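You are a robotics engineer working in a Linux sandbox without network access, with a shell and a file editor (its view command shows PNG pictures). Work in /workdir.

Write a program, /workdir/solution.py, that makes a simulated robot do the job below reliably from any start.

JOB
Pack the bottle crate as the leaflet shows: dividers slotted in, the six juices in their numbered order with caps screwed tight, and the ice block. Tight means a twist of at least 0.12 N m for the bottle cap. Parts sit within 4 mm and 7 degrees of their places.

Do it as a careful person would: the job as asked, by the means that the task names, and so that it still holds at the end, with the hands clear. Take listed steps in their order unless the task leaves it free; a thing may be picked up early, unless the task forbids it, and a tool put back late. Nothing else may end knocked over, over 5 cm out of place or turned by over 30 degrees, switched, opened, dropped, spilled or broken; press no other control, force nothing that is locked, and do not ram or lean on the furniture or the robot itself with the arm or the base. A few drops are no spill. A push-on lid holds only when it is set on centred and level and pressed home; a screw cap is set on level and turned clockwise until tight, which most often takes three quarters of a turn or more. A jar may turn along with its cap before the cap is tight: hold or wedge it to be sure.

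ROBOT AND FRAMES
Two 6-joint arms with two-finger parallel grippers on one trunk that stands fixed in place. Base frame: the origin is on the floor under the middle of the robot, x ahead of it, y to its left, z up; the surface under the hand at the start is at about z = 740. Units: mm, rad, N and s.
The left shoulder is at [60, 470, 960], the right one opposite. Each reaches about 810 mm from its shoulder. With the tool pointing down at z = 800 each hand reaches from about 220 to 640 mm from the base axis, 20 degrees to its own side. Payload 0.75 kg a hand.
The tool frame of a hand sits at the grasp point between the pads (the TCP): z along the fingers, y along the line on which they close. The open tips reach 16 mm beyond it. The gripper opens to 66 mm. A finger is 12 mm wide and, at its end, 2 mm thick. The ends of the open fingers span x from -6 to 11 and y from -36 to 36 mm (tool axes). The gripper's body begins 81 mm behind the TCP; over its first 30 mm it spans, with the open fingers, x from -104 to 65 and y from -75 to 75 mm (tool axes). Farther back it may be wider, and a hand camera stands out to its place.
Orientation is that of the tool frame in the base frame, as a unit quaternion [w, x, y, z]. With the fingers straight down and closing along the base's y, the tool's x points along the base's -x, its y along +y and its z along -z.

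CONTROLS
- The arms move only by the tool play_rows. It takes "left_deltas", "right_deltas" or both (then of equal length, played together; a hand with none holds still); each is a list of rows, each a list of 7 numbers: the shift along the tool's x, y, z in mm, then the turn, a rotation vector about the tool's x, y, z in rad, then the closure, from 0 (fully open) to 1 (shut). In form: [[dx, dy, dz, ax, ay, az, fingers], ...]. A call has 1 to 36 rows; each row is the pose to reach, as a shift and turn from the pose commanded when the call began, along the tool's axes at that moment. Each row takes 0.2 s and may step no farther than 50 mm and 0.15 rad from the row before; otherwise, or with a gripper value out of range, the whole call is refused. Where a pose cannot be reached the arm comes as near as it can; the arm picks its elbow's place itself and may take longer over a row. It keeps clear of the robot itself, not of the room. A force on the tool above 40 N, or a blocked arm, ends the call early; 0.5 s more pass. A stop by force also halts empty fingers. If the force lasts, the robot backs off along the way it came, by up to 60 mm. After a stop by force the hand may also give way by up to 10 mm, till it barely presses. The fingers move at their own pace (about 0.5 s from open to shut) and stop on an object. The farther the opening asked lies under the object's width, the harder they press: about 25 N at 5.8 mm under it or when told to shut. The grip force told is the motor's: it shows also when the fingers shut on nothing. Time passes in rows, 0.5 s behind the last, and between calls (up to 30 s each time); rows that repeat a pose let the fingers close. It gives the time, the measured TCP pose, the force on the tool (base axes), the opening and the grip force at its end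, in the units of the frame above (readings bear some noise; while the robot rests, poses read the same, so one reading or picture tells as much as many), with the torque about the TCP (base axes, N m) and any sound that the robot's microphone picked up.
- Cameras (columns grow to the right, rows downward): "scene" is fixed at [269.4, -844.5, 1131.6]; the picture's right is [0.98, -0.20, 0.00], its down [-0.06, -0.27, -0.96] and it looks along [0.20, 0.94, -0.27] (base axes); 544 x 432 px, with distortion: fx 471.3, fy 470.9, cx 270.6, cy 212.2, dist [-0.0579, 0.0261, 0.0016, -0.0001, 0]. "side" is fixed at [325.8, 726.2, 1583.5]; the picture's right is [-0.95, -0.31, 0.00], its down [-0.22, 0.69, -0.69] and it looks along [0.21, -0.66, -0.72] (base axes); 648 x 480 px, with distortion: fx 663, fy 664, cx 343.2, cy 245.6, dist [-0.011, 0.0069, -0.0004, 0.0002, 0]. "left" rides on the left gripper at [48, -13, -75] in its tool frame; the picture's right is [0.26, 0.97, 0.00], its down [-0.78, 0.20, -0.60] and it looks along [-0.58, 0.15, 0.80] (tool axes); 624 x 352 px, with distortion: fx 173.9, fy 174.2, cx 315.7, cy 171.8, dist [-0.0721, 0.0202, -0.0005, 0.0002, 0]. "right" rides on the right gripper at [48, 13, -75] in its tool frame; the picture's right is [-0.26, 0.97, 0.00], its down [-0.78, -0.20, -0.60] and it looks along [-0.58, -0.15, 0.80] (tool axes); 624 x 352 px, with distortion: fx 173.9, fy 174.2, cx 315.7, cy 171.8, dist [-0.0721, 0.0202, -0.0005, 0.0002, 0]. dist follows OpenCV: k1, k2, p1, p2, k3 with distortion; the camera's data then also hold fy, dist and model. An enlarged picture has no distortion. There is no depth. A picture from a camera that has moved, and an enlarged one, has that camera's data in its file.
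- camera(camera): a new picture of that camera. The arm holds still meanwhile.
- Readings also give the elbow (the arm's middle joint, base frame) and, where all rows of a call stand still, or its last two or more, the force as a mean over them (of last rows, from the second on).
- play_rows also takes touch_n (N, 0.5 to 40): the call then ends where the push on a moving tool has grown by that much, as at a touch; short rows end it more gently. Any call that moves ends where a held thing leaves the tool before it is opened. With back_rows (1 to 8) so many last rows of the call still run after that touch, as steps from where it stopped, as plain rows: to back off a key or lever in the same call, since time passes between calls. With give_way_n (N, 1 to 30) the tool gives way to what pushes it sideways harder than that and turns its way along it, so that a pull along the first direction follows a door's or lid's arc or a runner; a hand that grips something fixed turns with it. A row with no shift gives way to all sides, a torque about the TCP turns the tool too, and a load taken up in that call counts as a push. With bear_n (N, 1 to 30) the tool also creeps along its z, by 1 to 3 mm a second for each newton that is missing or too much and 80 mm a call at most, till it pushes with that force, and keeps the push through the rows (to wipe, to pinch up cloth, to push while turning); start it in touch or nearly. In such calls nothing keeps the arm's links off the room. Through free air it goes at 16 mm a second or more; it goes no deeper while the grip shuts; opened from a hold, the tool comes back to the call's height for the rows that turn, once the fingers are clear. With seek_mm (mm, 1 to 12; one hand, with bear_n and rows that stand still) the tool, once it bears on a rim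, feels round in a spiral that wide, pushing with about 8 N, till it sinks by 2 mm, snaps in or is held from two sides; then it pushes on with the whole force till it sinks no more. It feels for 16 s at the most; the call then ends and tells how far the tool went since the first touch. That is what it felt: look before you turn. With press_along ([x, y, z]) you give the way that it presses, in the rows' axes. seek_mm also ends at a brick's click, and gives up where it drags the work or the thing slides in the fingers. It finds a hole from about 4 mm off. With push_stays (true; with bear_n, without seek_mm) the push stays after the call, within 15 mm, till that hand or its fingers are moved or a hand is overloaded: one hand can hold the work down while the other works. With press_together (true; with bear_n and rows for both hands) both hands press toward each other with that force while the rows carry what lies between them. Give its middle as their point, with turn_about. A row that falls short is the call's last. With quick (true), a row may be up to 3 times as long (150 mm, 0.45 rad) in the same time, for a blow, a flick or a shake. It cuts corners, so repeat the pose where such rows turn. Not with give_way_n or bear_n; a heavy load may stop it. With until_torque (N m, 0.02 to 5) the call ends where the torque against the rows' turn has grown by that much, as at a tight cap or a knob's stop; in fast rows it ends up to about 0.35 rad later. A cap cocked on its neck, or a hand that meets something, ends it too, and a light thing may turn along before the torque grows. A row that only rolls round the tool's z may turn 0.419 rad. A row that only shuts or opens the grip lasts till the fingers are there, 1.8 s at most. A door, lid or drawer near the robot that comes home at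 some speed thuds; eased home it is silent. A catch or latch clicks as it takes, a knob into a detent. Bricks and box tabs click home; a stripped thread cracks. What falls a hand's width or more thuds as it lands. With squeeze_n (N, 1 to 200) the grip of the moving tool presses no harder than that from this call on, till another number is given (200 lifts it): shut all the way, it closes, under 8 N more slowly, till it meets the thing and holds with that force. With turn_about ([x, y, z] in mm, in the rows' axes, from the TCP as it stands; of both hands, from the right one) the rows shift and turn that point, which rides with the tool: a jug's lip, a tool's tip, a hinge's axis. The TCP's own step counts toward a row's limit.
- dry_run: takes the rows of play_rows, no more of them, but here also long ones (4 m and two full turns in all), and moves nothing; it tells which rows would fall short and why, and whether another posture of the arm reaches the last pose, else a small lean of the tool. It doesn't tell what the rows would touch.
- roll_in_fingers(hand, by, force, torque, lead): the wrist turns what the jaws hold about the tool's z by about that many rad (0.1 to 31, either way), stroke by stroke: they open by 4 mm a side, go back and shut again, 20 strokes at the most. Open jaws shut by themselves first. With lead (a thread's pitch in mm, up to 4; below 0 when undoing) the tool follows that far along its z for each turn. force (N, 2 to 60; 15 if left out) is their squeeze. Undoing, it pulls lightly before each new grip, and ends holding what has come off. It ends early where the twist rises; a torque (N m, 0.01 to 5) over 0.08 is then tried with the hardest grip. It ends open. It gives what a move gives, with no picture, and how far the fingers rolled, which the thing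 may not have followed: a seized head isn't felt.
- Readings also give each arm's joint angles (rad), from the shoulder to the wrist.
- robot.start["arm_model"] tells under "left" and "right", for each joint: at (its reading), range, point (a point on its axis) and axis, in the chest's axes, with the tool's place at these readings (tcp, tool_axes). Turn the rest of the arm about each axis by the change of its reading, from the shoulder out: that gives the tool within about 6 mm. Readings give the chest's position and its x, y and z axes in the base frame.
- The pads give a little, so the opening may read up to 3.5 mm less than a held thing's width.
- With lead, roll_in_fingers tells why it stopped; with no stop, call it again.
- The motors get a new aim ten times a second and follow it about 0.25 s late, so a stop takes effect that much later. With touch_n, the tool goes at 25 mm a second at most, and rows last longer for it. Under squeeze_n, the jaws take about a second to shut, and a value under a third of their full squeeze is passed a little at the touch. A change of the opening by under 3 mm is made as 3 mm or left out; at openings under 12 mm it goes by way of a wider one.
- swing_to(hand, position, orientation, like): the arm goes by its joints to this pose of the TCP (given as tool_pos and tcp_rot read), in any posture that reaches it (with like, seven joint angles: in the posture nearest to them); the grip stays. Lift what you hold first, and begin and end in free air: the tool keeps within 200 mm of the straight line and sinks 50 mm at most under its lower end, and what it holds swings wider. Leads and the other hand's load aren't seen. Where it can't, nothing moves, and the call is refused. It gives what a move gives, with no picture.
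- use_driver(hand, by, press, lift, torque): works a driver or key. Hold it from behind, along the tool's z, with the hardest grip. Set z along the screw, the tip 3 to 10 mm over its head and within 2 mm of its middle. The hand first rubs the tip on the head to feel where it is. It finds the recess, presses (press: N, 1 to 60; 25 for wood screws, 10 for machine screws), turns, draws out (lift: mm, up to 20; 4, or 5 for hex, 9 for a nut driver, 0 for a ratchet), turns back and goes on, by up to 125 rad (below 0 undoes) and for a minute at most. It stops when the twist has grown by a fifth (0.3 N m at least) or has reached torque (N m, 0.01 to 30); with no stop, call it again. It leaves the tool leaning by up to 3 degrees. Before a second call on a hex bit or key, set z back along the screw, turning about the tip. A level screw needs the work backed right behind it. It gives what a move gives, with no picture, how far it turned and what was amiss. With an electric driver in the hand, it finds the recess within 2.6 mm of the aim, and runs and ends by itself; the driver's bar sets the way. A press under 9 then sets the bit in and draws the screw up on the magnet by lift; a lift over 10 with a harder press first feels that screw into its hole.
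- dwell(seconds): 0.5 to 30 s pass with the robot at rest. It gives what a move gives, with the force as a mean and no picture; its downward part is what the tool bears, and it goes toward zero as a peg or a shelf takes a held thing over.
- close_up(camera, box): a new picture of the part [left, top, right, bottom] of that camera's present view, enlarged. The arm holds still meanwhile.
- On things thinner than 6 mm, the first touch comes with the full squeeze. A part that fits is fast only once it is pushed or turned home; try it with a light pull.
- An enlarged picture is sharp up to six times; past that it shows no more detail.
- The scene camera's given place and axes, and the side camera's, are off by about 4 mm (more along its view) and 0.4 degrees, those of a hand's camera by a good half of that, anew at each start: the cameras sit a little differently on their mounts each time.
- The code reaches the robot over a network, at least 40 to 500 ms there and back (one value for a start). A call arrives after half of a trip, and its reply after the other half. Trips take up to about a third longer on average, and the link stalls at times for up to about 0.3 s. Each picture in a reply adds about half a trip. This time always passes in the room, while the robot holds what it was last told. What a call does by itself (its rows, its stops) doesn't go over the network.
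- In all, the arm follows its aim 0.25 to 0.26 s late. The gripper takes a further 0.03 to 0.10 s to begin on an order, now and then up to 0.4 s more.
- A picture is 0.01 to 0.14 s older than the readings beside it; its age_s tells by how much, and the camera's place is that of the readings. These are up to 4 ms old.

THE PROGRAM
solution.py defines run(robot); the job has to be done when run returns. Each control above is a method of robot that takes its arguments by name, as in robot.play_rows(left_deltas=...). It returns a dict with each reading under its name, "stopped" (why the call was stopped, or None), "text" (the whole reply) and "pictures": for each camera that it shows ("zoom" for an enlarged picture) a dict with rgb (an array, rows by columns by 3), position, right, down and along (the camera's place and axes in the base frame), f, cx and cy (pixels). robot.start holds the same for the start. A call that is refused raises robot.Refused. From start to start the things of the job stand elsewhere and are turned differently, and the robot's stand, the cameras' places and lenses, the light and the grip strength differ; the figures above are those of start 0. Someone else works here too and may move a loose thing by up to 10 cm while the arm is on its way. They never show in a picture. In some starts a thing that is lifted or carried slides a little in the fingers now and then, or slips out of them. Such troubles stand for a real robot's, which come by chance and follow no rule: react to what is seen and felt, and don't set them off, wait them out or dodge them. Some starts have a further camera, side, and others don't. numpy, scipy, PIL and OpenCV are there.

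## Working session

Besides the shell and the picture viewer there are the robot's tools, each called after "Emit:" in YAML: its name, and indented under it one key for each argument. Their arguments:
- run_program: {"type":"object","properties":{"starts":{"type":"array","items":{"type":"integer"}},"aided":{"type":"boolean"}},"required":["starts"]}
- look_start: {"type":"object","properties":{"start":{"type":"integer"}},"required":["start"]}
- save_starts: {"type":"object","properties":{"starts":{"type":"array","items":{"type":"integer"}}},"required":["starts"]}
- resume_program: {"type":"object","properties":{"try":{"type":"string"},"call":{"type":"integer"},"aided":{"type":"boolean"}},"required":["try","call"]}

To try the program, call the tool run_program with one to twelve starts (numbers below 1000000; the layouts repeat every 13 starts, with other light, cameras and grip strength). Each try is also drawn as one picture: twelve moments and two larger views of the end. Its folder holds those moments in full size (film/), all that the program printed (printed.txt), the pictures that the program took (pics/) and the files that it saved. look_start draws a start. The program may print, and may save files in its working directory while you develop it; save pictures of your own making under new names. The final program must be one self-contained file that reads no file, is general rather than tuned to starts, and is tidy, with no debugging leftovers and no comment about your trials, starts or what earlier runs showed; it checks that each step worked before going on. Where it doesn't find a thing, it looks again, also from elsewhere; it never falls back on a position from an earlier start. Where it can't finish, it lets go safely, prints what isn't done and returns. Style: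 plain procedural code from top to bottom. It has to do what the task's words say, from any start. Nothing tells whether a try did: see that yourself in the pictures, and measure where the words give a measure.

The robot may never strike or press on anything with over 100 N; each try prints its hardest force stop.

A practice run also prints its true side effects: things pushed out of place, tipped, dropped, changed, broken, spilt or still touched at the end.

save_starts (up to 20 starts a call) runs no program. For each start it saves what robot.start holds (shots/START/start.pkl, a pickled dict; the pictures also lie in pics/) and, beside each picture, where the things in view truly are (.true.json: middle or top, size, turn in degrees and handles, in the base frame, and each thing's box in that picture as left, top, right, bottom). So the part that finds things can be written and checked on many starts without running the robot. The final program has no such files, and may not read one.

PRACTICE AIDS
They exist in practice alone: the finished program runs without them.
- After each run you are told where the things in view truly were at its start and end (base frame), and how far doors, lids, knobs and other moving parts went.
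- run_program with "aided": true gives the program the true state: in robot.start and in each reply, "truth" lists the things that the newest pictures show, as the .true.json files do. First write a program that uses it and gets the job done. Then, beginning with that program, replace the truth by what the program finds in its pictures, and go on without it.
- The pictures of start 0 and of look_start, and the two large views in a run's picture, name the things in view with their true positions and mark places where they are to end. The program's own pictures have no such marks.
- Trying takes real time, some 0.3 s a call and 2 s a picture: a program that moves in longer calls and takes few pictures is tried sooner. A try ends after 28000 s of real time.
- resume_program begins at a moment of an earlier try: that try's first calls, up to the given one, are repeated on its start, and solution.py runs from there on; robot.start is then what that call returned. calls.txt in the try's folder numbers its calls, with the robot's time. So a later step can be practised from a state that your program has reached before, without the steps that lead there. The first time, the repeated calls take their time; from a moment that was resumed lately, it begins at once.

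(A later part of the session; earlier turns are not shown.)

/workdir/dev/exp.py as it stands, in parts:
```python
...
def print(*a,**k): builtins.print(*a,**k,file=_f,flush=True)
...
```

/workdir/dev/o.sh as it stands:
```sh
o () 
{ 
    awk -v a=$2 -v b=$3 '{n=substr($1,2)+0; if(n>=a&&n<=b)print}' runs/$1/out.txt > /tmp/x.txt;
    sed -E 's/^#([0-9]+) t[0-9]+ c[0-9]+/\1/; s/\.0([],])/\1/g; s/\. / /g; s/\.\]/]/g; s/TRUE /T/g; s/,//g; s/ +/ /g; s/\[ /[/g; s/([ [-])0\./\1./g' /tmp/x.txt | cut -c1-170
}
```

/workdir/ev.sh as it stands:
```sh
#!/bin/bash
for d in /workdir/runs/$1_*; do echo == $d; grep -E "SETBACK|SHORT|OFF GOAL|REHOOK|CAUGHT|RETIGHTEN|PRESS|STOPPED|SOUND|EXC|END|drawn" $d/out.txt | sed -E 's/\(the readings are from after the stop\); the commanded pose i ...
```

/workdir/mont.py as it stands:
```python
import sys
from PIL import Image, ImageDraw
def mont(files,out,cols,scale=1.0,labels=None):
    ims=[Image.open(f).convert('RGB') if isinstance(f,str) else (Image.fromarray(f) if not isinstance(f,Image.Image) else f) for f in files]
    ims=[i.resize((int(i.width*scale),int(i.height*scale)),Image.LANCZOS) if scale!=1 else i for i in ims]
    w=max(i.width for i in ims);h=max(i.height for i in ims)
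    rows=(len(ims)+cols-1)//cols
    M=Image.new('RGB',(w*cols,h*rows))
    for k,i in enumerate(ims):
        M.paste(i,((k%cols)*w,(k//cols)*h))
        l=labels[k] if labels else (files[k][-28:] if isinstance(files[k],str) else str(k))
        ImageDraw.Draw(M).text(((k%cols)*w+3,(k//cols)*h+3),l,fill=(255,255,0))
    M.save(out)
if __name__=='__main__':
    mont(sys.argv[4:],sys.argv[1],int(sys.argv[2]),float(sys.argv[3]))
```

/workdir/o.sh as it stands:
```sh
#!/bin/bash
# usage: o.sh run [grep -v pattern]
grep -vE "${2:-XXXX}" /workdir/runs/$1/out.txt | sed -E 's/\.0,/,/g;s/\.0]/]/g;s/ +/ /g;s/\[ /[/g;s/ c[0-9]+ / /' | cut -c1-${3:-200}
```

```bash
cd /workdir; ./ev.sh 049 14; . dev/o.sh; grep -n "CHECKPOINT" runs/049_start72/out.txt | head -20
```

```text
== /workdir/runs/049_start58
#127 t279 c60 CAUGHT -1.00
#230 t460 c106 SHORT row 4 (row 4: the arm would meet the other arm; short by 10.0 mm and 0.0 rad)
#232 t462 c106 SETBACK Trouble('the bottle 1 was held up: left hand out of reach, approached as far as the arm can') ['pack2390', 'put_in_crate2170', 'lower2075', 'carry1738']
#385 t743 c170 STOPPED play_rows stopped in row 1 (left hand): the held thing left the tool; the commanded pose is now the measured one
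#476 t903 c206 drawn [-0.6 -0.7 14.7] [11.4, -5.2, -3.5]
#891 t1660 c308 END
== /workdir/runs/049_start60
#300 t458 c108 drawn [-0.  -1.7 12.6] [2.8, 12.0, -2.0]
#348 t527 c125 drawn [-0.1  0.2 16.3] [12.9, -6.5, -2.8]
#443 t652 c164 drawn [-0.1  0.6 13.5] [13.1, -5.1, -2.3]
#918 t1352 c281 END
== /workdir/runs/049_start61
#306 t612 c124 drawn [-0.6  1.  13.6] [12.6, -0.1, -3.4]
#475 t883 c197 CAUGHT 0.00
#863 t1551 c288 drawn [-0.2 -0.7 13.4] [12.8, -4.3, -3.7]
#878 t1586 c291 drawn [-0.9 -1.  12.1] [10.0, 8.4, -5.6]
#924 t1661 c306 PRESS HOME ice
#953 t1719 c312 END
== /workdir/runs/049_start72
#50 t127 c43 STOPPED play_rows stopped in row 1 (left hand): the held thing left the tool; the commanded pose is now the measured one
#106 t221 c58 STOPPED play_rows stopped in row 1 (right hand): the force on the tool passed its limit at 45 N 
#206 t391 c95 CAUGHT -1.00
#226 t424 c111 CAUGHT -0.00
#248 t459 c129 CAUGHT -0.00
#275 t501 c151 SETBACK Trouble('the short b was not seen in the fingers') ['pack2390', 'put_in_crate2171', 'enter2113', 'pass_rim2095', 'foot_over2082', 'check_held2054']
#319 t577 c177 CAUGHT -1.00
#340 t600 c187 CAUGHT -1.00
#365 t625 c198 CAUGHT -0.00
#381 t642 c206 CAUGHT -0.00
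#408 t674 c217 SHORT row 1 (row 1: the arm would meet the robot's body; short by 5.0 mm and 0.0 rad)
#410 t676 c217 SETBACK Trouble('the short b was held up: right hand out of reach, approached as far as the arm can') ['pack2390', 'put_in_crate2171', 'enter2114', 'ease_down2104', '<genexpr>2104', 'lower2075', 'carry1738']
#444 t736 c233 SHORT row 2 (row 2: the arm would meet the robot's body; short by 7.0 mm and 0.0 rad)
#446 t738 c233 SETBACK Trouble('the short b was held up: right hand out of reach, approached as far as the arm can') ['pack2390', 'put_in_crate2171', 'enter2114', 'ease_down2104', '<genexpr>2104', 'lower2075', 'carry1738']
3:#43 t94 c36 CHECKPOINT survey
72:#186 t354 c81 CHECKPOINT long
144:#275 t501 c151 CHECKPOINT setback
148:#294 t530 c166 CHECKPOINT recovered
234:#410 t676 c217 CHECKPOINT setback
238:#430 t703 c228 CHECKPOINT recovered
253:#446 t738 c233 CHECKPOINT setback
257:#466 t764 c245 CHECKPOINT recovered
283:#508 t837 c257 CHECKPOINT setback
287:#544 t893 c270 CHECKPOINT recovered
356:#625 t991 c306 CHECKPOINT setback
```

```bash
cd /workdir; . dev/o.sh; o 049_start72 43 280 | cut -c1-150
```

```text
43 sightings [('l' .94 1.1) ('l' .99 .5) ('l' .99 .9) ('l' .94 1.2) ('l' .99 1.5) ('r' .99 4.7) ('r' .97 2.6) ('r' .97 1.5) ('r' .98 2.1) ('r' .99 5.3
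43 found [('crate' [530 166] 0) ('bottle 1' [535 347] np.float64(0.38)) ('bottle 2' [529 444] np.float64(0.5)) ('bottle 3' [349 132] np.float64(0.33))
43 CHECKPOINT survey
43 plan bottle 3 left lean .00 cost .01 drop .00 <270.0 220.0 740.0 y28.3 t0.0> [] draw [0 0 0]
45 refind bottle 3 left <350.0 134.3 737.4 y24.4 t0.5> .68 209 moved [1.1 2.4 -2.6] T[349 129 804] y120.0 t0 err [1.3 4.8 -2.6] -5.6
47 at grip bottle 3 [.3 0 .2] [.1 -.1 .3]
50 STOPPED play_rows stopped in row 1 (left hand): the held thing left the tool; the commanded pose is now the measured one
50 STOP None
52 shut bottle 3 28.90 31.50
56 held bottle 3 [.58] 1 in hand [-2.5 .1 -4.7] [.9 .2 -1.2] T[273 215 832] y133.0 t0 err [-3.7 2.8 1.8] -13.4
58 set down bottle 3 <273.8 218.2 741.9 y28.4 t0.5> [-.7 2.7 17.8]
60 plan cap 2 right lean .00 cost .09 drop .00 <450.0 -140.0 740.0 y-.0 t0.0> [] draw [0 0 0]
62 refind cap 2 right <470.3 -54.0 737.4 y-2.0 t0.5> .96 107 moved [.3 -0 -2.6] T[466 14 748] y22.0 t0 err [4.2 -68.1 -2.6] -24.0
68 at grip cap 2 [-1.2 -.2 -3.5] [-.1 -.1 .5]
69 shut cap 2 31.90 32.50
73 set down cap 2 <450.3 -139.7 736.9 y-.2 t0.2> [.3 -.2 4.6]
74 set down cap 2 <450.5 -139.6 736.8 y-.3 t0.2> [-6.8 -6.3 11.6]
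76 plan cap 3 left lean .00 cost .05 drop .00 <430.0 340.0 740.0 y-.0 t0.0> [] draw [0 0 0]
79 refind cap 3 left <419.9 175.3 740.7 y0.0 t0.7> .92 106 moved [.3 .6 .7] T[421 171 748] y-168.0 t0 err [-1.2 4.3 .7] -12.0
83 at grip cap 3 [1.8 1 1.5] [.1 .4 -.2]
84 shut cap 3 31.90 33.20
88 set down cap 3 <430.2 340.6 739.8 y-.0 t0.1> [-2.5 .7 10.5]
90 plan cap 5 right lean 12.00 cost .72 drop .00 <270.0 -180.0 740.0 y89.9 t0.0> [] draw [0 0 0]
93 refind cap 5 right <465.9 16.5 737.3 y0.0 t0.8> .88 113 moved [.8 -.2 -2.7] T[466 14 748] y22.0 t0 err [0 2.5 -2.7] -22.0
99 at grip cap 5 [-2.3 1.7 -3.1] [-.2 -.4 .2]
100 shut cap 5 31.20 33.40
104 set down cap 5 <269.9 -179.4 736.1 y90.2 t0.1> [.7 -.1 2.2]
105 set down cap 5 <269.9 -179.3 735.6 y90.2 t0.2> [-2.5 -5.1 19.2]
106 STOPPED play_rows stopped in row 1 (right hand): the force on the tool passed its limit at 45 N (the readings are from after the stop); the comman
106 STOP None
108 plan cap 6 left lean .00 cost .33 drop .00 <310.0 340.0 740.0 y45.2 t0.0> [] draw [0 0 0]
111 refind cap 6 left <372.8 65.8 741.6 y3.4 t0.7> .97 106 moved [1.8 1.3 1.6] T[372 62 748] y84.0 t0 err [.7 3.9 1.6] -80.6
113 at grip cap 6 [-.3 -.6 .7] [.1 -.2 .1]
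114 shut cap 6 31.90 33.20
118 set down cap 6 <309.8 339.6 739.4 y44.9 t0.2> [-2.9 2 13.3]
120 slide crate crate left <300.0 .0 740.0 y-89.5 t0.0> lean .00 .00
127 at grip crate [.3 -.9 .2] [-.1 .1 -.2]
128 shut crate 7.60 33.20
129 slid None [.6 5.8 -1.7] 7.60
133 slide rack short a right <533.1 -137.0 740.0 y-87.1 t0.0> lean 18.11 .01
136 refind short a right <585.3 -91.2 744.0 y-63.1 t0.3> .88 116 moved [-.8 2.1 -2 ] T[584 -97 775] y-64.0 t0 err [1.2 5.8 -2 ] .9
140 at grip short a [.9 2 1 ] [-.4 .4 -0 ]
141 shut short a 3.00 32.70
142 slid None [-.3 -.8 -2.2] 2.70
146 refind rack right <537.1 -128.1 735.7 y-85.9 t0.2> .74 214 moved [4.1 8.9 -4.3] 
146 plan long right lean 12.00 cost .82 drop .00 <304.8 18.0 748.3 y-88.3 t0.4> [] draw [0 0 0]
148 refind long right <572.6 -124.2 743.5 y-85.9 t0.3> .89 176 moved [-.6 2 -2.5] T[573 -129 775] y-86.0 t0 err [-.6 4.9 -2.5] .1
152 at grip long [.5 .8 -2.5] [-.2 .2 -0 ]
153 shut long 2.70 32.90
158 own (0.95 170 array([0 -2.8 -5.6]))
159 held long [.81] 2 in hand [-2.4 -.3 .3] [-.2 .4 0 ] T[306 16 844] y-88.0 t1 err [-4.7 3.3 -2.8] .1
159 line up [-1.9 -.1 1.1] [-.5 -1.2 .2]
163 own (0.99 174 array([-.2 .3 -0 ]))
164 held long [.8] 2 in hand [-.2 -.1 -.1] [0 .1 0 ] T[306 14 845] y-88.0 t1 err [-3.7 3.3 -3.1] -.1
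164 line up [.2 1.3 1.4] [.2 -.1 -0 ]
168 own (0.99 171 array([.2 .1 -0 ]))
169 held long [.8] 2 in hand [-0 -.1 .1] [-0 -0 -0] T[307 13 842] y-88.0 t0 err [-4.1 3.8 -2.9] .2
169 line up [.4 1 -1.2] [.1 -.2 .3]
173 own (0.98 172 array([.1 -.2 .1]))
174 held long [.81] 2 in hand [0 .1 -.1] [-0 0 0] T[305 14 843] y-88.0 t1 err [-4.3 3.4 -3 ] .0
174 line up [-.5 -.4 -.9] [-.1 .1 .2]
175 lowered 56.00 [-1.6 .9 -.6] [.8 1.3 2.5]
176 own (0.94 162 array([.1 0 -0 ]))
177 held long [.73] 2 in hand [-.5 .6 -1.1] [-0 .4 0 ] T[304 14 824] y-88.0 t1 err [-5.2 3.9 -1.3] -.1
177 entered .70 [-1 -2.3 .4] [-82.5 -2.3 .2] [80.5 -2.3 .7]
178 lowered 40.75 [-2.3 1 -.4] [.3 1.6 2.9]
179 lowered 28.50 [-1.6 -.5 -.7] [-1.7 -.5 1.6]
180 lowered 16.25 [-1.7 -.4 -1.7] [.7 -.1 1.3]
181 lowered 4.00 [-1.6 .1 3.2] [-3 -3.7 10.1]
185 own (0.98 410 array([2.1 .7 -0 ]))
186 seated long 2 [.6 .4 .4] [.1 .1 .2] .94 250 [.4 .1 .3] T[304 13 775] y-88.0 t0 err [-1.3 2.3 -2.4] .3
186 CHECKPOINT long
186 plan short b right lean .00 cost .50 drop .00 <301.3 43.9 743.2 y-177.9 t0.2> [] draw [0 0 0]
188 refind short b right <537.6 -127.7 745.4 y-85.2 t6.0> .84 169 moved [.4 .7 -.6] T[535 -132 775] y-86.0 t6 err [-.4 4.2 -.8] .8
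192 at grip short b [.3 -.1 -.4] [-.1 .1 -.1]
193 shut short b 2.70 32.90
196 own (0.96 293 array([3.6 -.8 -1 ]))
197 held short b [.71] 2 in hand [-3.9 -.8 2.9] [-.1 .2 -.1] T[302 44 839] y-178.0 t0 err [-.1 -.3 -4.3] .4
197 line up [-1.9 -3.9 -3.9] [0 -0 .2]
201 own (0.98 292 array([.3 .1 .3]))
202 held short b [.77] 2 in hand [.6 .1 -.7] [0 -.9 0 ] T[301 41 843] y-178.0 t0 err [-.1 -.9 -3.3] .3
202 line up [-.6 .1 -0 ] [.3 .7 0 ]
203 lowered 56.00 [3 .3 6.3] [.5 .4 9.8]
205 own (0.93 295 array([-.2 -.4 -.2]))
206 held short b [.63] 2 in hand [-3 .6 -2.2] [-0 9.2 0 ] T[303 40 828] y-178.0 t7 err [-1.2 1.2 -2.7] .3
206 entered 12.16 [2.3 -1.8 4.2] [-50.6 -2.1 -3.7] [55.2 -1.5 12.1]
206 CAUGHT -1.00
208 own (0.95 301 array([-.1 .1 .4]))
209 held short b [.59] 2 in hand [.1 -0 .1] [-0 -.2 -0 ] T[303 41 848] y-178.0 t8 err [-.9 .8 -2.7] .3
209 line up [3.6 -1.8 4.3] [-.8 -8.7 .1]
214 own (0.93 303 array([.2 1.3 .5]))
214 held short b [.62] 1 in hand [-1.4 -.1 -8.7] [0 -.2 0 ] T[300 40 843] y-177.0 t1 err [.9 .6 6.5] -.5
214 line up [1.5 -1.6 9.1] [-0 -.3 .4]
216 own (0.91 300 array([0 -.1 -.2]))
216 held short b [.71] 1 in hand [-7.1 -.1 -13.5] [0 8.2 -0 ] T[302 39 834] y-178.0 t1 err [2 .5 16.6] .2
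216 line up [2.1 .3 10.7] [.3 -8.3 0 ]
220 own (0.97 292 array([1.4 .1 .4]))
220 held short b [.73] 1 in hand [1.1 .2 -1.1] [-0 -3 0] T[300 40 821] y-178.0 t5 err [.5 .1 21.7] .3
220 line up [-.2 -2 1.8] [.2 3.2 -.5]
224 lowered 56.00 [-.8 .1 -.6] [.3 2 2.6]
225 own (0.96 282 array([1.9 -1.5 -.3]))
225 held short b [.83] 1 in hand [-.3 -.1 2.8] [-0 4 -0] T[300 38 800] y-177.0 t2 err [1.6 -0 16.7] -.2
225 entered -1.45 [.2 -2 -5.2] [-53.1 -1.4 -8.9] [53.6 -2.6 -1.5]
226 lowered 40.75 [1 2.4 8.3] [-.4 1.8 12.5]
226 CAUGHT -.00
228 own (0.98 297 array([.5 -.5 .1]))
228 held short b [.81] 1 in hand [-.8 -.1 -1.3] [0 -1.1 -0 ] T[299 38 826] y-177.0 t3 err [1.6 .2 20.9] .4
228 line up [-2 -3.2 4.6] [-.8 1.2 -.2]
232 own (0.98 289 array([2.3 -1.1 -0 ]))
232 held short b [.7] 1 in hand [.2 0 1.8] [-0 2.2 0 ] T[298 36 822] y-177.0 t2 err [1.9 .1 17.6] .4
232 line up [-.6 -2.3 -2.4] [-0 -2.2 -.8]
236 own (0.97 292 array([1.6 -.1 .2]))
236 held short b [.84] 1 in hand [.7 .1 -.8] [0 -3.3 -0 ] T[296 33 823] y-176.0 t4 err [.7 .4 20.7] .3
236 line up [-.9 -1.8 2.8] [.2 3.3 -.5]
240 own (0.98 290 array([2.5 -1.7 -.3]))
240 held short b [.79] 1 in hand [-0 0 -1.8] [-0 .1 0 ] T[296 31 820] y-175.0 t1 err [1.6 .9 22.3] -.4
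240 line up [-1.7 -3 2.1] [-.1 -0 -.7]
244 lowered 56.00 [-.5 -.4 -1 ] [1.1 1.1 1.2]
245 own (0.95 278 array([2.5 -1.3 .3]))
245 held short b [.77] 1 in hand [-0 -0 1.4] [-0 1.4 -0 ] T[293 28 799] y-174.0 t0 err [2.3 .4 19.7] -.5
245 entered -1.95 [-.9 -2.1 -3.4] [-54.4 -1.5 -4.9] [52.6 -2.8 -2 ]
246 lowered 40.75 [.9 .8 .5] [.7 1.9 2.1]
247 lowered 28.50 [.8 1.4 1.1] [-.2 1.8 7.6]
248 lowered 16.25 [2.1 2.5 12.3] [-3.8 -6.7 20.2]
248 CAUGHT -.00
250 own (0.96 299 array([-.8 -.2 -.2]))
250 held short b [.82] 1 in hand [-2 0 -1.8] [-0 1.9 0 ] T[294 29 825] y-174.0 t0 err [2.9 1.2 22.1] .2
250 line up [-3.1 -3.9 4.2] [-.7 -1.5 -.2]
254 own (0.98 284 array([3.4 -1.6 .3]))
254 held short b [.92] 1 in hand [1.4 -.1 2.3] [-0 -1.3 -0 ] T[291 25 816] y-173.0 t1 err [1.5 .8 20.8] -.4
254 line up [-1.8 -3.1 -3 ] [.1 1.2 -.6]
259 own (0.97 290 array([3.7 -2.4 -.3]))
260 held short b [.49] 2 in hand [2.2 .4 .5] [-0 1.2 0 ] T[289 22 821] y-173.0 t0 err [.6 1 18.1] .1
260 line up [-.5 -4.8 -1.6] [.1 -.9 -.8]
264 own (0.99 295 array([3.6 0 .2]))
265 held short b [.51] 2 in hand [-.1 .1 0 ] [-0 .4 0 ] T[289 17 821] y-172.0 t1 err [-.3 1.3 18.6] .1
265 line up [.7 -3.6 -.6] [.2 -.5 -.6]
269 lowered 56.00 [.3 -.7 -2.6] [1.3 .4 2.5]
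270 own (0.95 285 array([4.9 1.2 .3]))
271 held short b [.34] 2 in hand [-3 -.3 -1.8] [0 1.6 -0 ] T[290 13 801] y-171.0 t1 err [1.7 .6 20.4] -.3
273 own (0.96 279 array([.6 -.7 -.4]))
274 held short b [.39] 2 in hand [1 .1 3.6] [0 -.9 -0 ] T[289 13 808] y-171.0 t1 err [0 1 15.2] -.2
275 SETBACK Trouble('the short b was not seen in the fingers') ['pack2390' 'put_in_crate2171' 'enter2113' 'pass_rim2095' 'foot_over2082' 'check_held20
275 CHECKPOINT setback
```

View /workdir/runs/049_start72/film.png

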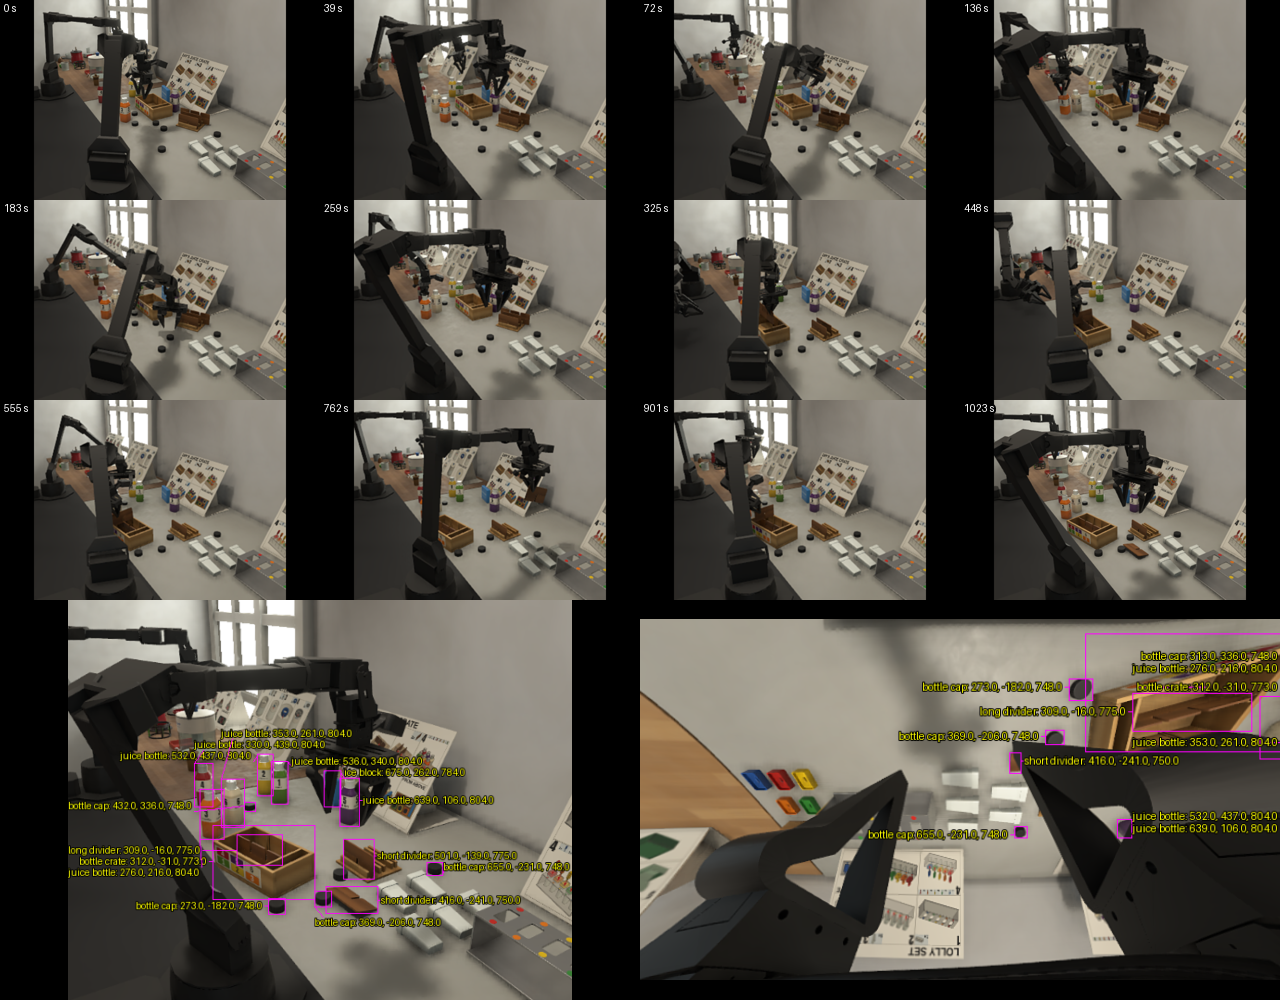

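```bash
cd /workdir; cat dev/rec.py | head -30; python3 dev/rec.py 049_start72 193 220 v | cut -c1-220 | head -40; grep -n "def coarse_arm" -A14 src/p5_plan.py; grep -n "def gap_between_arms" -A6 src/p5_plan.py; grep -n "def make_room" -A50 src/p5_plan.py
```

```text
import pickle,numpy as np,sys
np.set_printoptions(precision=3,suppress=True,linewidth=200)
exec(open('/workdir/src/p1_base.py').read())
R=pickle.load(open('/workdir/runs/%s/rec.pkl'%sys.argv[1],'rb'))
for r in R:
    n,names,held,force,hand,before,q,cmd,lead,sag,fr,got,off,free=r
    if int(sys.argv[2])<=n<=int(sys.argv[3]):
        print(n,names,hand,held,force,'from',forward(hand,before)[:3,3].round(1),'want',forward(hand,q)[:3,3].round(1),'got',forward(hand,got)[:3,3].round(1),'cmd',forward(hand,cmd+off)[:3,3].round(1))
        if len(sys.argv)>4: print('    q',q,'got',got,'lead',lead[:3],'sag',sag[:3],'fr',fr[:3])
194 ['slide', 'carry', 'pick'] right short b [1.3, 0.2, -4.1] from [ 537.7 -152.8  803. ] want [ 537.7 -152.8  833. ] got [ 538.2 -152.6  837. ] cmd [ 545.1 -148.5  864.5]
    q [ 0.586  0.952  0.796 -0.001  1.398 -1.065] got [ 0.587  0.942  0.801 -0.003  1.395 -1.065] lead [-0.155 -1.    -1.   ] sag [0.    0.025 0.007] fr [0.002 0.021 0.009]
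195 ['travel', 'put_in_crate', 'pack'] right short b [0.3, 1.1, 1.4] from [ 538.2 -152.6  837. ] want [275.6  42.9 869.5] got [273.5  43.4 867.7] cmd [274.6  44.6 871.1]
    q [ 1.173  0.823  0.918 -0.001  1.399  1.134] got [1.176 0.823 0.926 0.001 1.391 1.135] lead [1. 1. 1.] sag [0.    0.024 0.007] fr [0.002 0.02  0.009]
198 ['slide', 'carry', 'line_up'] right short b [4.8, 9.8, -1.4] from [273.5  43.4 867.7] want [271.7  39.5 871.6] got [271.9  39.5 870.9] cmd [273.8  43.2 894.7]
    q [1.177 0.798 0.958 0.001 1.382 1.14 ] got [1.176 0.793 0.971 0.001 1.368 1.14 ] lead [-0.746 -1.     1.   ] sag [0.    0.024 0.007] fr [0.002 0.019 0.009]
199 ['slide', 'settle', 'line_up'] right short b [-2.7, -6.4, -0.2] from [271.9  39.5 870.9] want [271.7  39.5 871.6] got [271.4  37.8 870. ] cmd [273.2  42.2 878.7]
    q [1.177 0.798 0.958 0.001 1.382 1.14 ] got [1.176 0.796 0.967 0.001 1.38  1.14 ] lead [-0.202  1.    -1.   ] sag [0.    0.023 0.007] fr [0.002 0.019 0.009]
200 ['slide', 'settle', 'line_up'] right short b [-3.4, -6.5, 0.0] from [271.4  37.8 870. ] want [271.7  39.5 871.6] got [272.1  39.4 870.7] cmd [273.2  44.  880.3]
    q [1.177 0.798 0.958 0.001 1.382 1.14 ] got [1.176 0.804 0.95  0.001 1.39  1.138] lead [ 0.803  1.    -1.   ] sag [0.    0.023 0.008] fr [0.002 0.019 0.009]
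203 ['slide', 'carry', 'lower'] right short b [0.5, 0.4, 9.8] from [272.1  39.4 870.7] want [272.2  39.2 853. ] got [275.1  39.5 859.3] cmd [272.8  40.5 855. ]
    q [1.171 0.82  0.981 0.014 1.343 1.131] got [1.167 0.808 0.982 0.011 1.341 1.122] lead [-1.  1.  1.] sag [0.    0.023 0.008] fr [0.002 0.019 0.009]
204 ['travel', 'watch', 'look_into_crate'] left None [-1.3, -3.2, -2.5] from [ 10.  -30.4 950.6] want [159.7 137.3 900.8] got [159.  137.1 898.3] cmd [159.2 135.8 905.5]
    q [ 1.732  0.047  2.551 -1.703  0.873  2.509] got [ 1.731  0.052  2.55  -1.702  0.866  2.512] lead [-1. -1.  1.] sag [0.    0.009 0.005] fr [0.002 0.007 0.005]
207 ['slide', 'carry', 'enter'] right short b [1.3, 1.6, -2.8] from [276.   39.7 858.6] want [276.   39.7 876.3] got [276.   39.7 877.1] cmd [277.1  46.3 905. ]
    q [1.166 0.793 0.952 0.011 1.383 1.123] got [1.164 0.792 0.951 0.015 1.385 1.122] lead [ 1. -1. -1.] sag [0.    0.023 0.008] fr [0.002 0.019 0.009]
210 ['slide', 'carry', 'line_up'] right short b [3.4, 10.1, -1.0] from [276.   39.7 877.1] want [270.6  38.6 868.7] got [269.9  40.1 869.8] cmd [271.9  42.8 891.5]
    q [ 1.226  0.747  1.071 -0.138  1.269  1.226] got [ 1.227  0.75   1.062 -0.134  1.273  1.222] lead [ 1. -1.  1.] sag [0.    0.023 0.008] fr [0.002 0.019 0.009]
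211 ['slide', 'settle', 'line_up'] right short b [3.6, 9.5, -0.4] from [269.9  40.1 869.8] want [270.6  38.6 868.7] got [270.7  38.4 868.2] cmd [273.   41.1 890.4]
    q [ 1.226  0.747  1.071 -0.138  1.269  1.226] got [ 1.227  0.746  1.074 -0.141  1.265  1.227] lead [ 0.01 -1.    1.  ] sag [0.    0.023 0.007] fr [0.002 0.019 0.009]
212 ['slide', 'settle', 'line_up'] right short b [-1.5, -1.8, -2.4] from [270.7  38.4 868.2] want [270.6  38.6 868.7] got [271.1  40.  871.5] cmd [272.7  44.7 892.2]
    q [ 1.226  0.747  1.071 -0.138  1.269  1.226] got [ 1.226  0.746  1.063 -0.139  1.272  1.227] lead [-0.854 -0.556 -1.   ] sag [0.    0.023 0.007] fr [0.002 0.019 0.009]
213 ['slide', 'settle', 'line_up'] right short b [0.5, 2.6, -0.6] from [271.1  40.  871.5] want [270.6  38.6 868.7] got [269.7  39.6 869.6] cmd [271.4  41.2 880.8]
    q [ 1.226  0.747  1.071 -0.138  1.269  1.226] got [ 1.227  0.746  1.069 -0.134  1.269  1.218] lead [-1.    -0.012  1.   ] sag [0.    0.023 0.007] fr [0.002 0.019 0.009]
215 ['slide', 'carry', 'line_up'] right short b [0.0, 1.5, 7.4] from [269.7  39.6 869.6] want [271.   38.4 860.3] got [271.2  38.3 860.4] cmd [272.9  38.9 862.1]
    q [ 1.226  0.753  1.089 -0.141  1.242  1.23 ] got [ 1.225  0.756  1.082 -0.141  1.25   1.227] lead [-1.  1.  1.] sag [0.    0.023 0.007] fr [0.002 0.019 0.009]
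217 ['slide', 'carry', 'line_up'] right short b [3.6, 10.6, -0.2] from [271.2  38.3 860.4] want [268.1  38.4 845.1] got [268.1  39.2 848.4] cmd [269.2  43.4 867.3]
    q [ 1.28   0.739  1.19  -0.301  1.129  1.361] got [ 1.279  0.731  1.193 -0.298  1.124  1.367] lead [ 1. -1.  1.] sag [0.    0.023 0.007] fr [0.002 0.019 0.009]
218 ['slide', 'settle', 'line_up'] right short b [-2.2, -6.6, 0.7] from [268.1  39.2 848.4] want [268.1  38.4 845.1] got [267.9  39.3 845.7] cmd [269.5  43.1 852.6]
    q [ 1.28   0.739  1.19  -0.301  1.129  1.361] got [ 1.283  0.738  1.191 -0.308  1.125  1.365] lead [ 1.  1. -1.] sag [0.    0.022 0.007] fr [0.002 0.018 0.009]
219 ['slide', 'settle', 'line_up'] right short b [-0.7, -4.5, -0.4] from [267.9  39.3 845.7] want [268.1  38.4 845.1] got [267.7  38.5 845. ] cmd [269.5  42.  851.9]
    q [ 1.28   0.739  1.19  -0.301  1.129  1.361] got [ 1.28   0.739  1.19  -0.3    1.129  1.36 ] lead [-1.  1. -1.] sag [0.    0.022 0.007] fr [0.002 0.018 0.009]
83:def coarse_arm(hand, q):
84-    fingers = np.array([(FINGER_X, y, z, r) for z, r in ((0, 18), (-28, 24), (-55, 30)) for y in (-36, 0, 36)], float)
85-    return arm_balls(hand, q, fingers)
86-
87-
88-def others_than(*names):
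89-    return [thing for name, thing in world.items() if name not in names and all(arm["held"] != name for arm in arms.values())]
90-
91-
92-def clearance(hand, q, fingers, things):
93-    balls = arm_balls(hand, q, fingers)
94-    return min(gap_to_things(balls, things), gap_to_room(balls))
95-
96-
97-# ---------------------------------------------------------------- finding a way
79:def gap_between_arms(balls, other_balls):
80-    return float((cdist(balls[:, :3], other_balls[:, :3]) - balls[:, 3:] - other_balls[:, 3]).min())
81-
82-
83-def coarse_arm(hand, q):
84-    fingers = np.array([(FINGER_X, y, z, r) for z, r in ((0, 18), (-28, 24), (-55, 30)) for y in (-36, 0, 36)], float)
85-    return arm_balls(hand, q, fingers)
177:def make_room(hand, path):
178-    """Send the other arm to rest if it is near these joint angles."""
179-    other = coarse_arm(OTHER[hand], joints(OTHER[hand]))
180-    if any(gap_between_arms(coarse_arm(hand, q), other) < 35 for q in path):
181-        if norm(tool(OTHER[hand])[:3, 3] - resting_pose(OTHER[hand])[:3, 3]) > 30:
182-            travel(OTHER[hand], resting_pose(OTHER[hand]), polite=False)
183-
184-
185-def travel(hand, goal, polite=True):
186-    """Go to the goal through free air."""
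187-    arm = arms[hand]
188-    fingers = loaded_fingers(width(hand), world[arm["held"]]["kind"], arm["grip"]) if arm["held"] else finger_balls(width(hand))
189-    for _ in range(2):
190-        fix_aim(hand)
191-        path = find_way(hand, joints(hand), goal, fingers, others_than())
192-        if path is None:
193-            raise Trouble(f"the {hand} arm finds no free way")
194-        if polite:
195-            make_room(hand, path)
196-        stopped = follow(hand, path) if path else None
197-        if stopped and "out of reach" not in stopped:
198-            break
199-        if norm(tool(hand)[:3, 3] - goal[:3, 3]) < 20 and angle_between(tool(hand), goal) < 0.1:
200-            return
201-        trace("OFF GOAL", tool(hand)[:3, 3] - goal[:3, 3], angle_between(tool(hand), goal))  #DBG
202-        arm["aim_known"] = False
203-    raise Trouble(f"the {hand} arm was held up on its way: {stopped}")
204-
205-
```

```bash
cd /workdir; for d in runs/04[5-9]_*; do echo $d $(grep -E " held (long|short|bottle|ice|cap)" $d/out.txt | python3 -c "
import sys,re,collections
c=collections.Counter()
for l in sys.stdin:
    m=re.search(r'held (\w+).*?\] (\d) in hand',l); c[m[1],m[2]]+=1
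print({k[0]:(v,c[k[0],'2']) for k,v in c.items() if k[1]=='1'})"); done; python3 mont.py m.png 2 1 $(ls runs/049_start72/o*_{202,206,209,214,216,260}_fit*)
```

```text
runs/045_start47 {'bottle': (1, 39)}
runs/045_start48 {'ice': (1, 3)}
runs/045_start49 {'bottle': (2, 33), 'ice': (1, 3)}
runs/045_start50 {'short': (1, 4), 'bottle': (1, 32), 'ice': (2, 42)}
runs/046_start51 {'ice': (1, 5)}
runs/046_start55 {'bottle': (1, 48), 'ice': (1, 4)}
runs/046_start56 {'ice': (1, 6)}
runs/046_start59 {'bottle': (1, 39), 'ice': (1, 5)}
runs/047_start52 {'ice': (1, 9)}
runs/047_start53 {'bottle': (1, 36)}
runs/047_start54 {'bottle': (2, 36), 'ice': (1, 13)}
runs/047_start57 {'bottle': (1, 36), 'ice': (1, 6)}
runs/048_start54 {}
runs/049_start58 {'bottle': (4, 30)}
runs/049_start60 {'bottle': (1, 34), 'ice': (1, 5)}
runs/049_start61 {'ice': (2, 5)}
runs/049_start72 {'bottle': (1, 0), 'short': (12, 59)}
```

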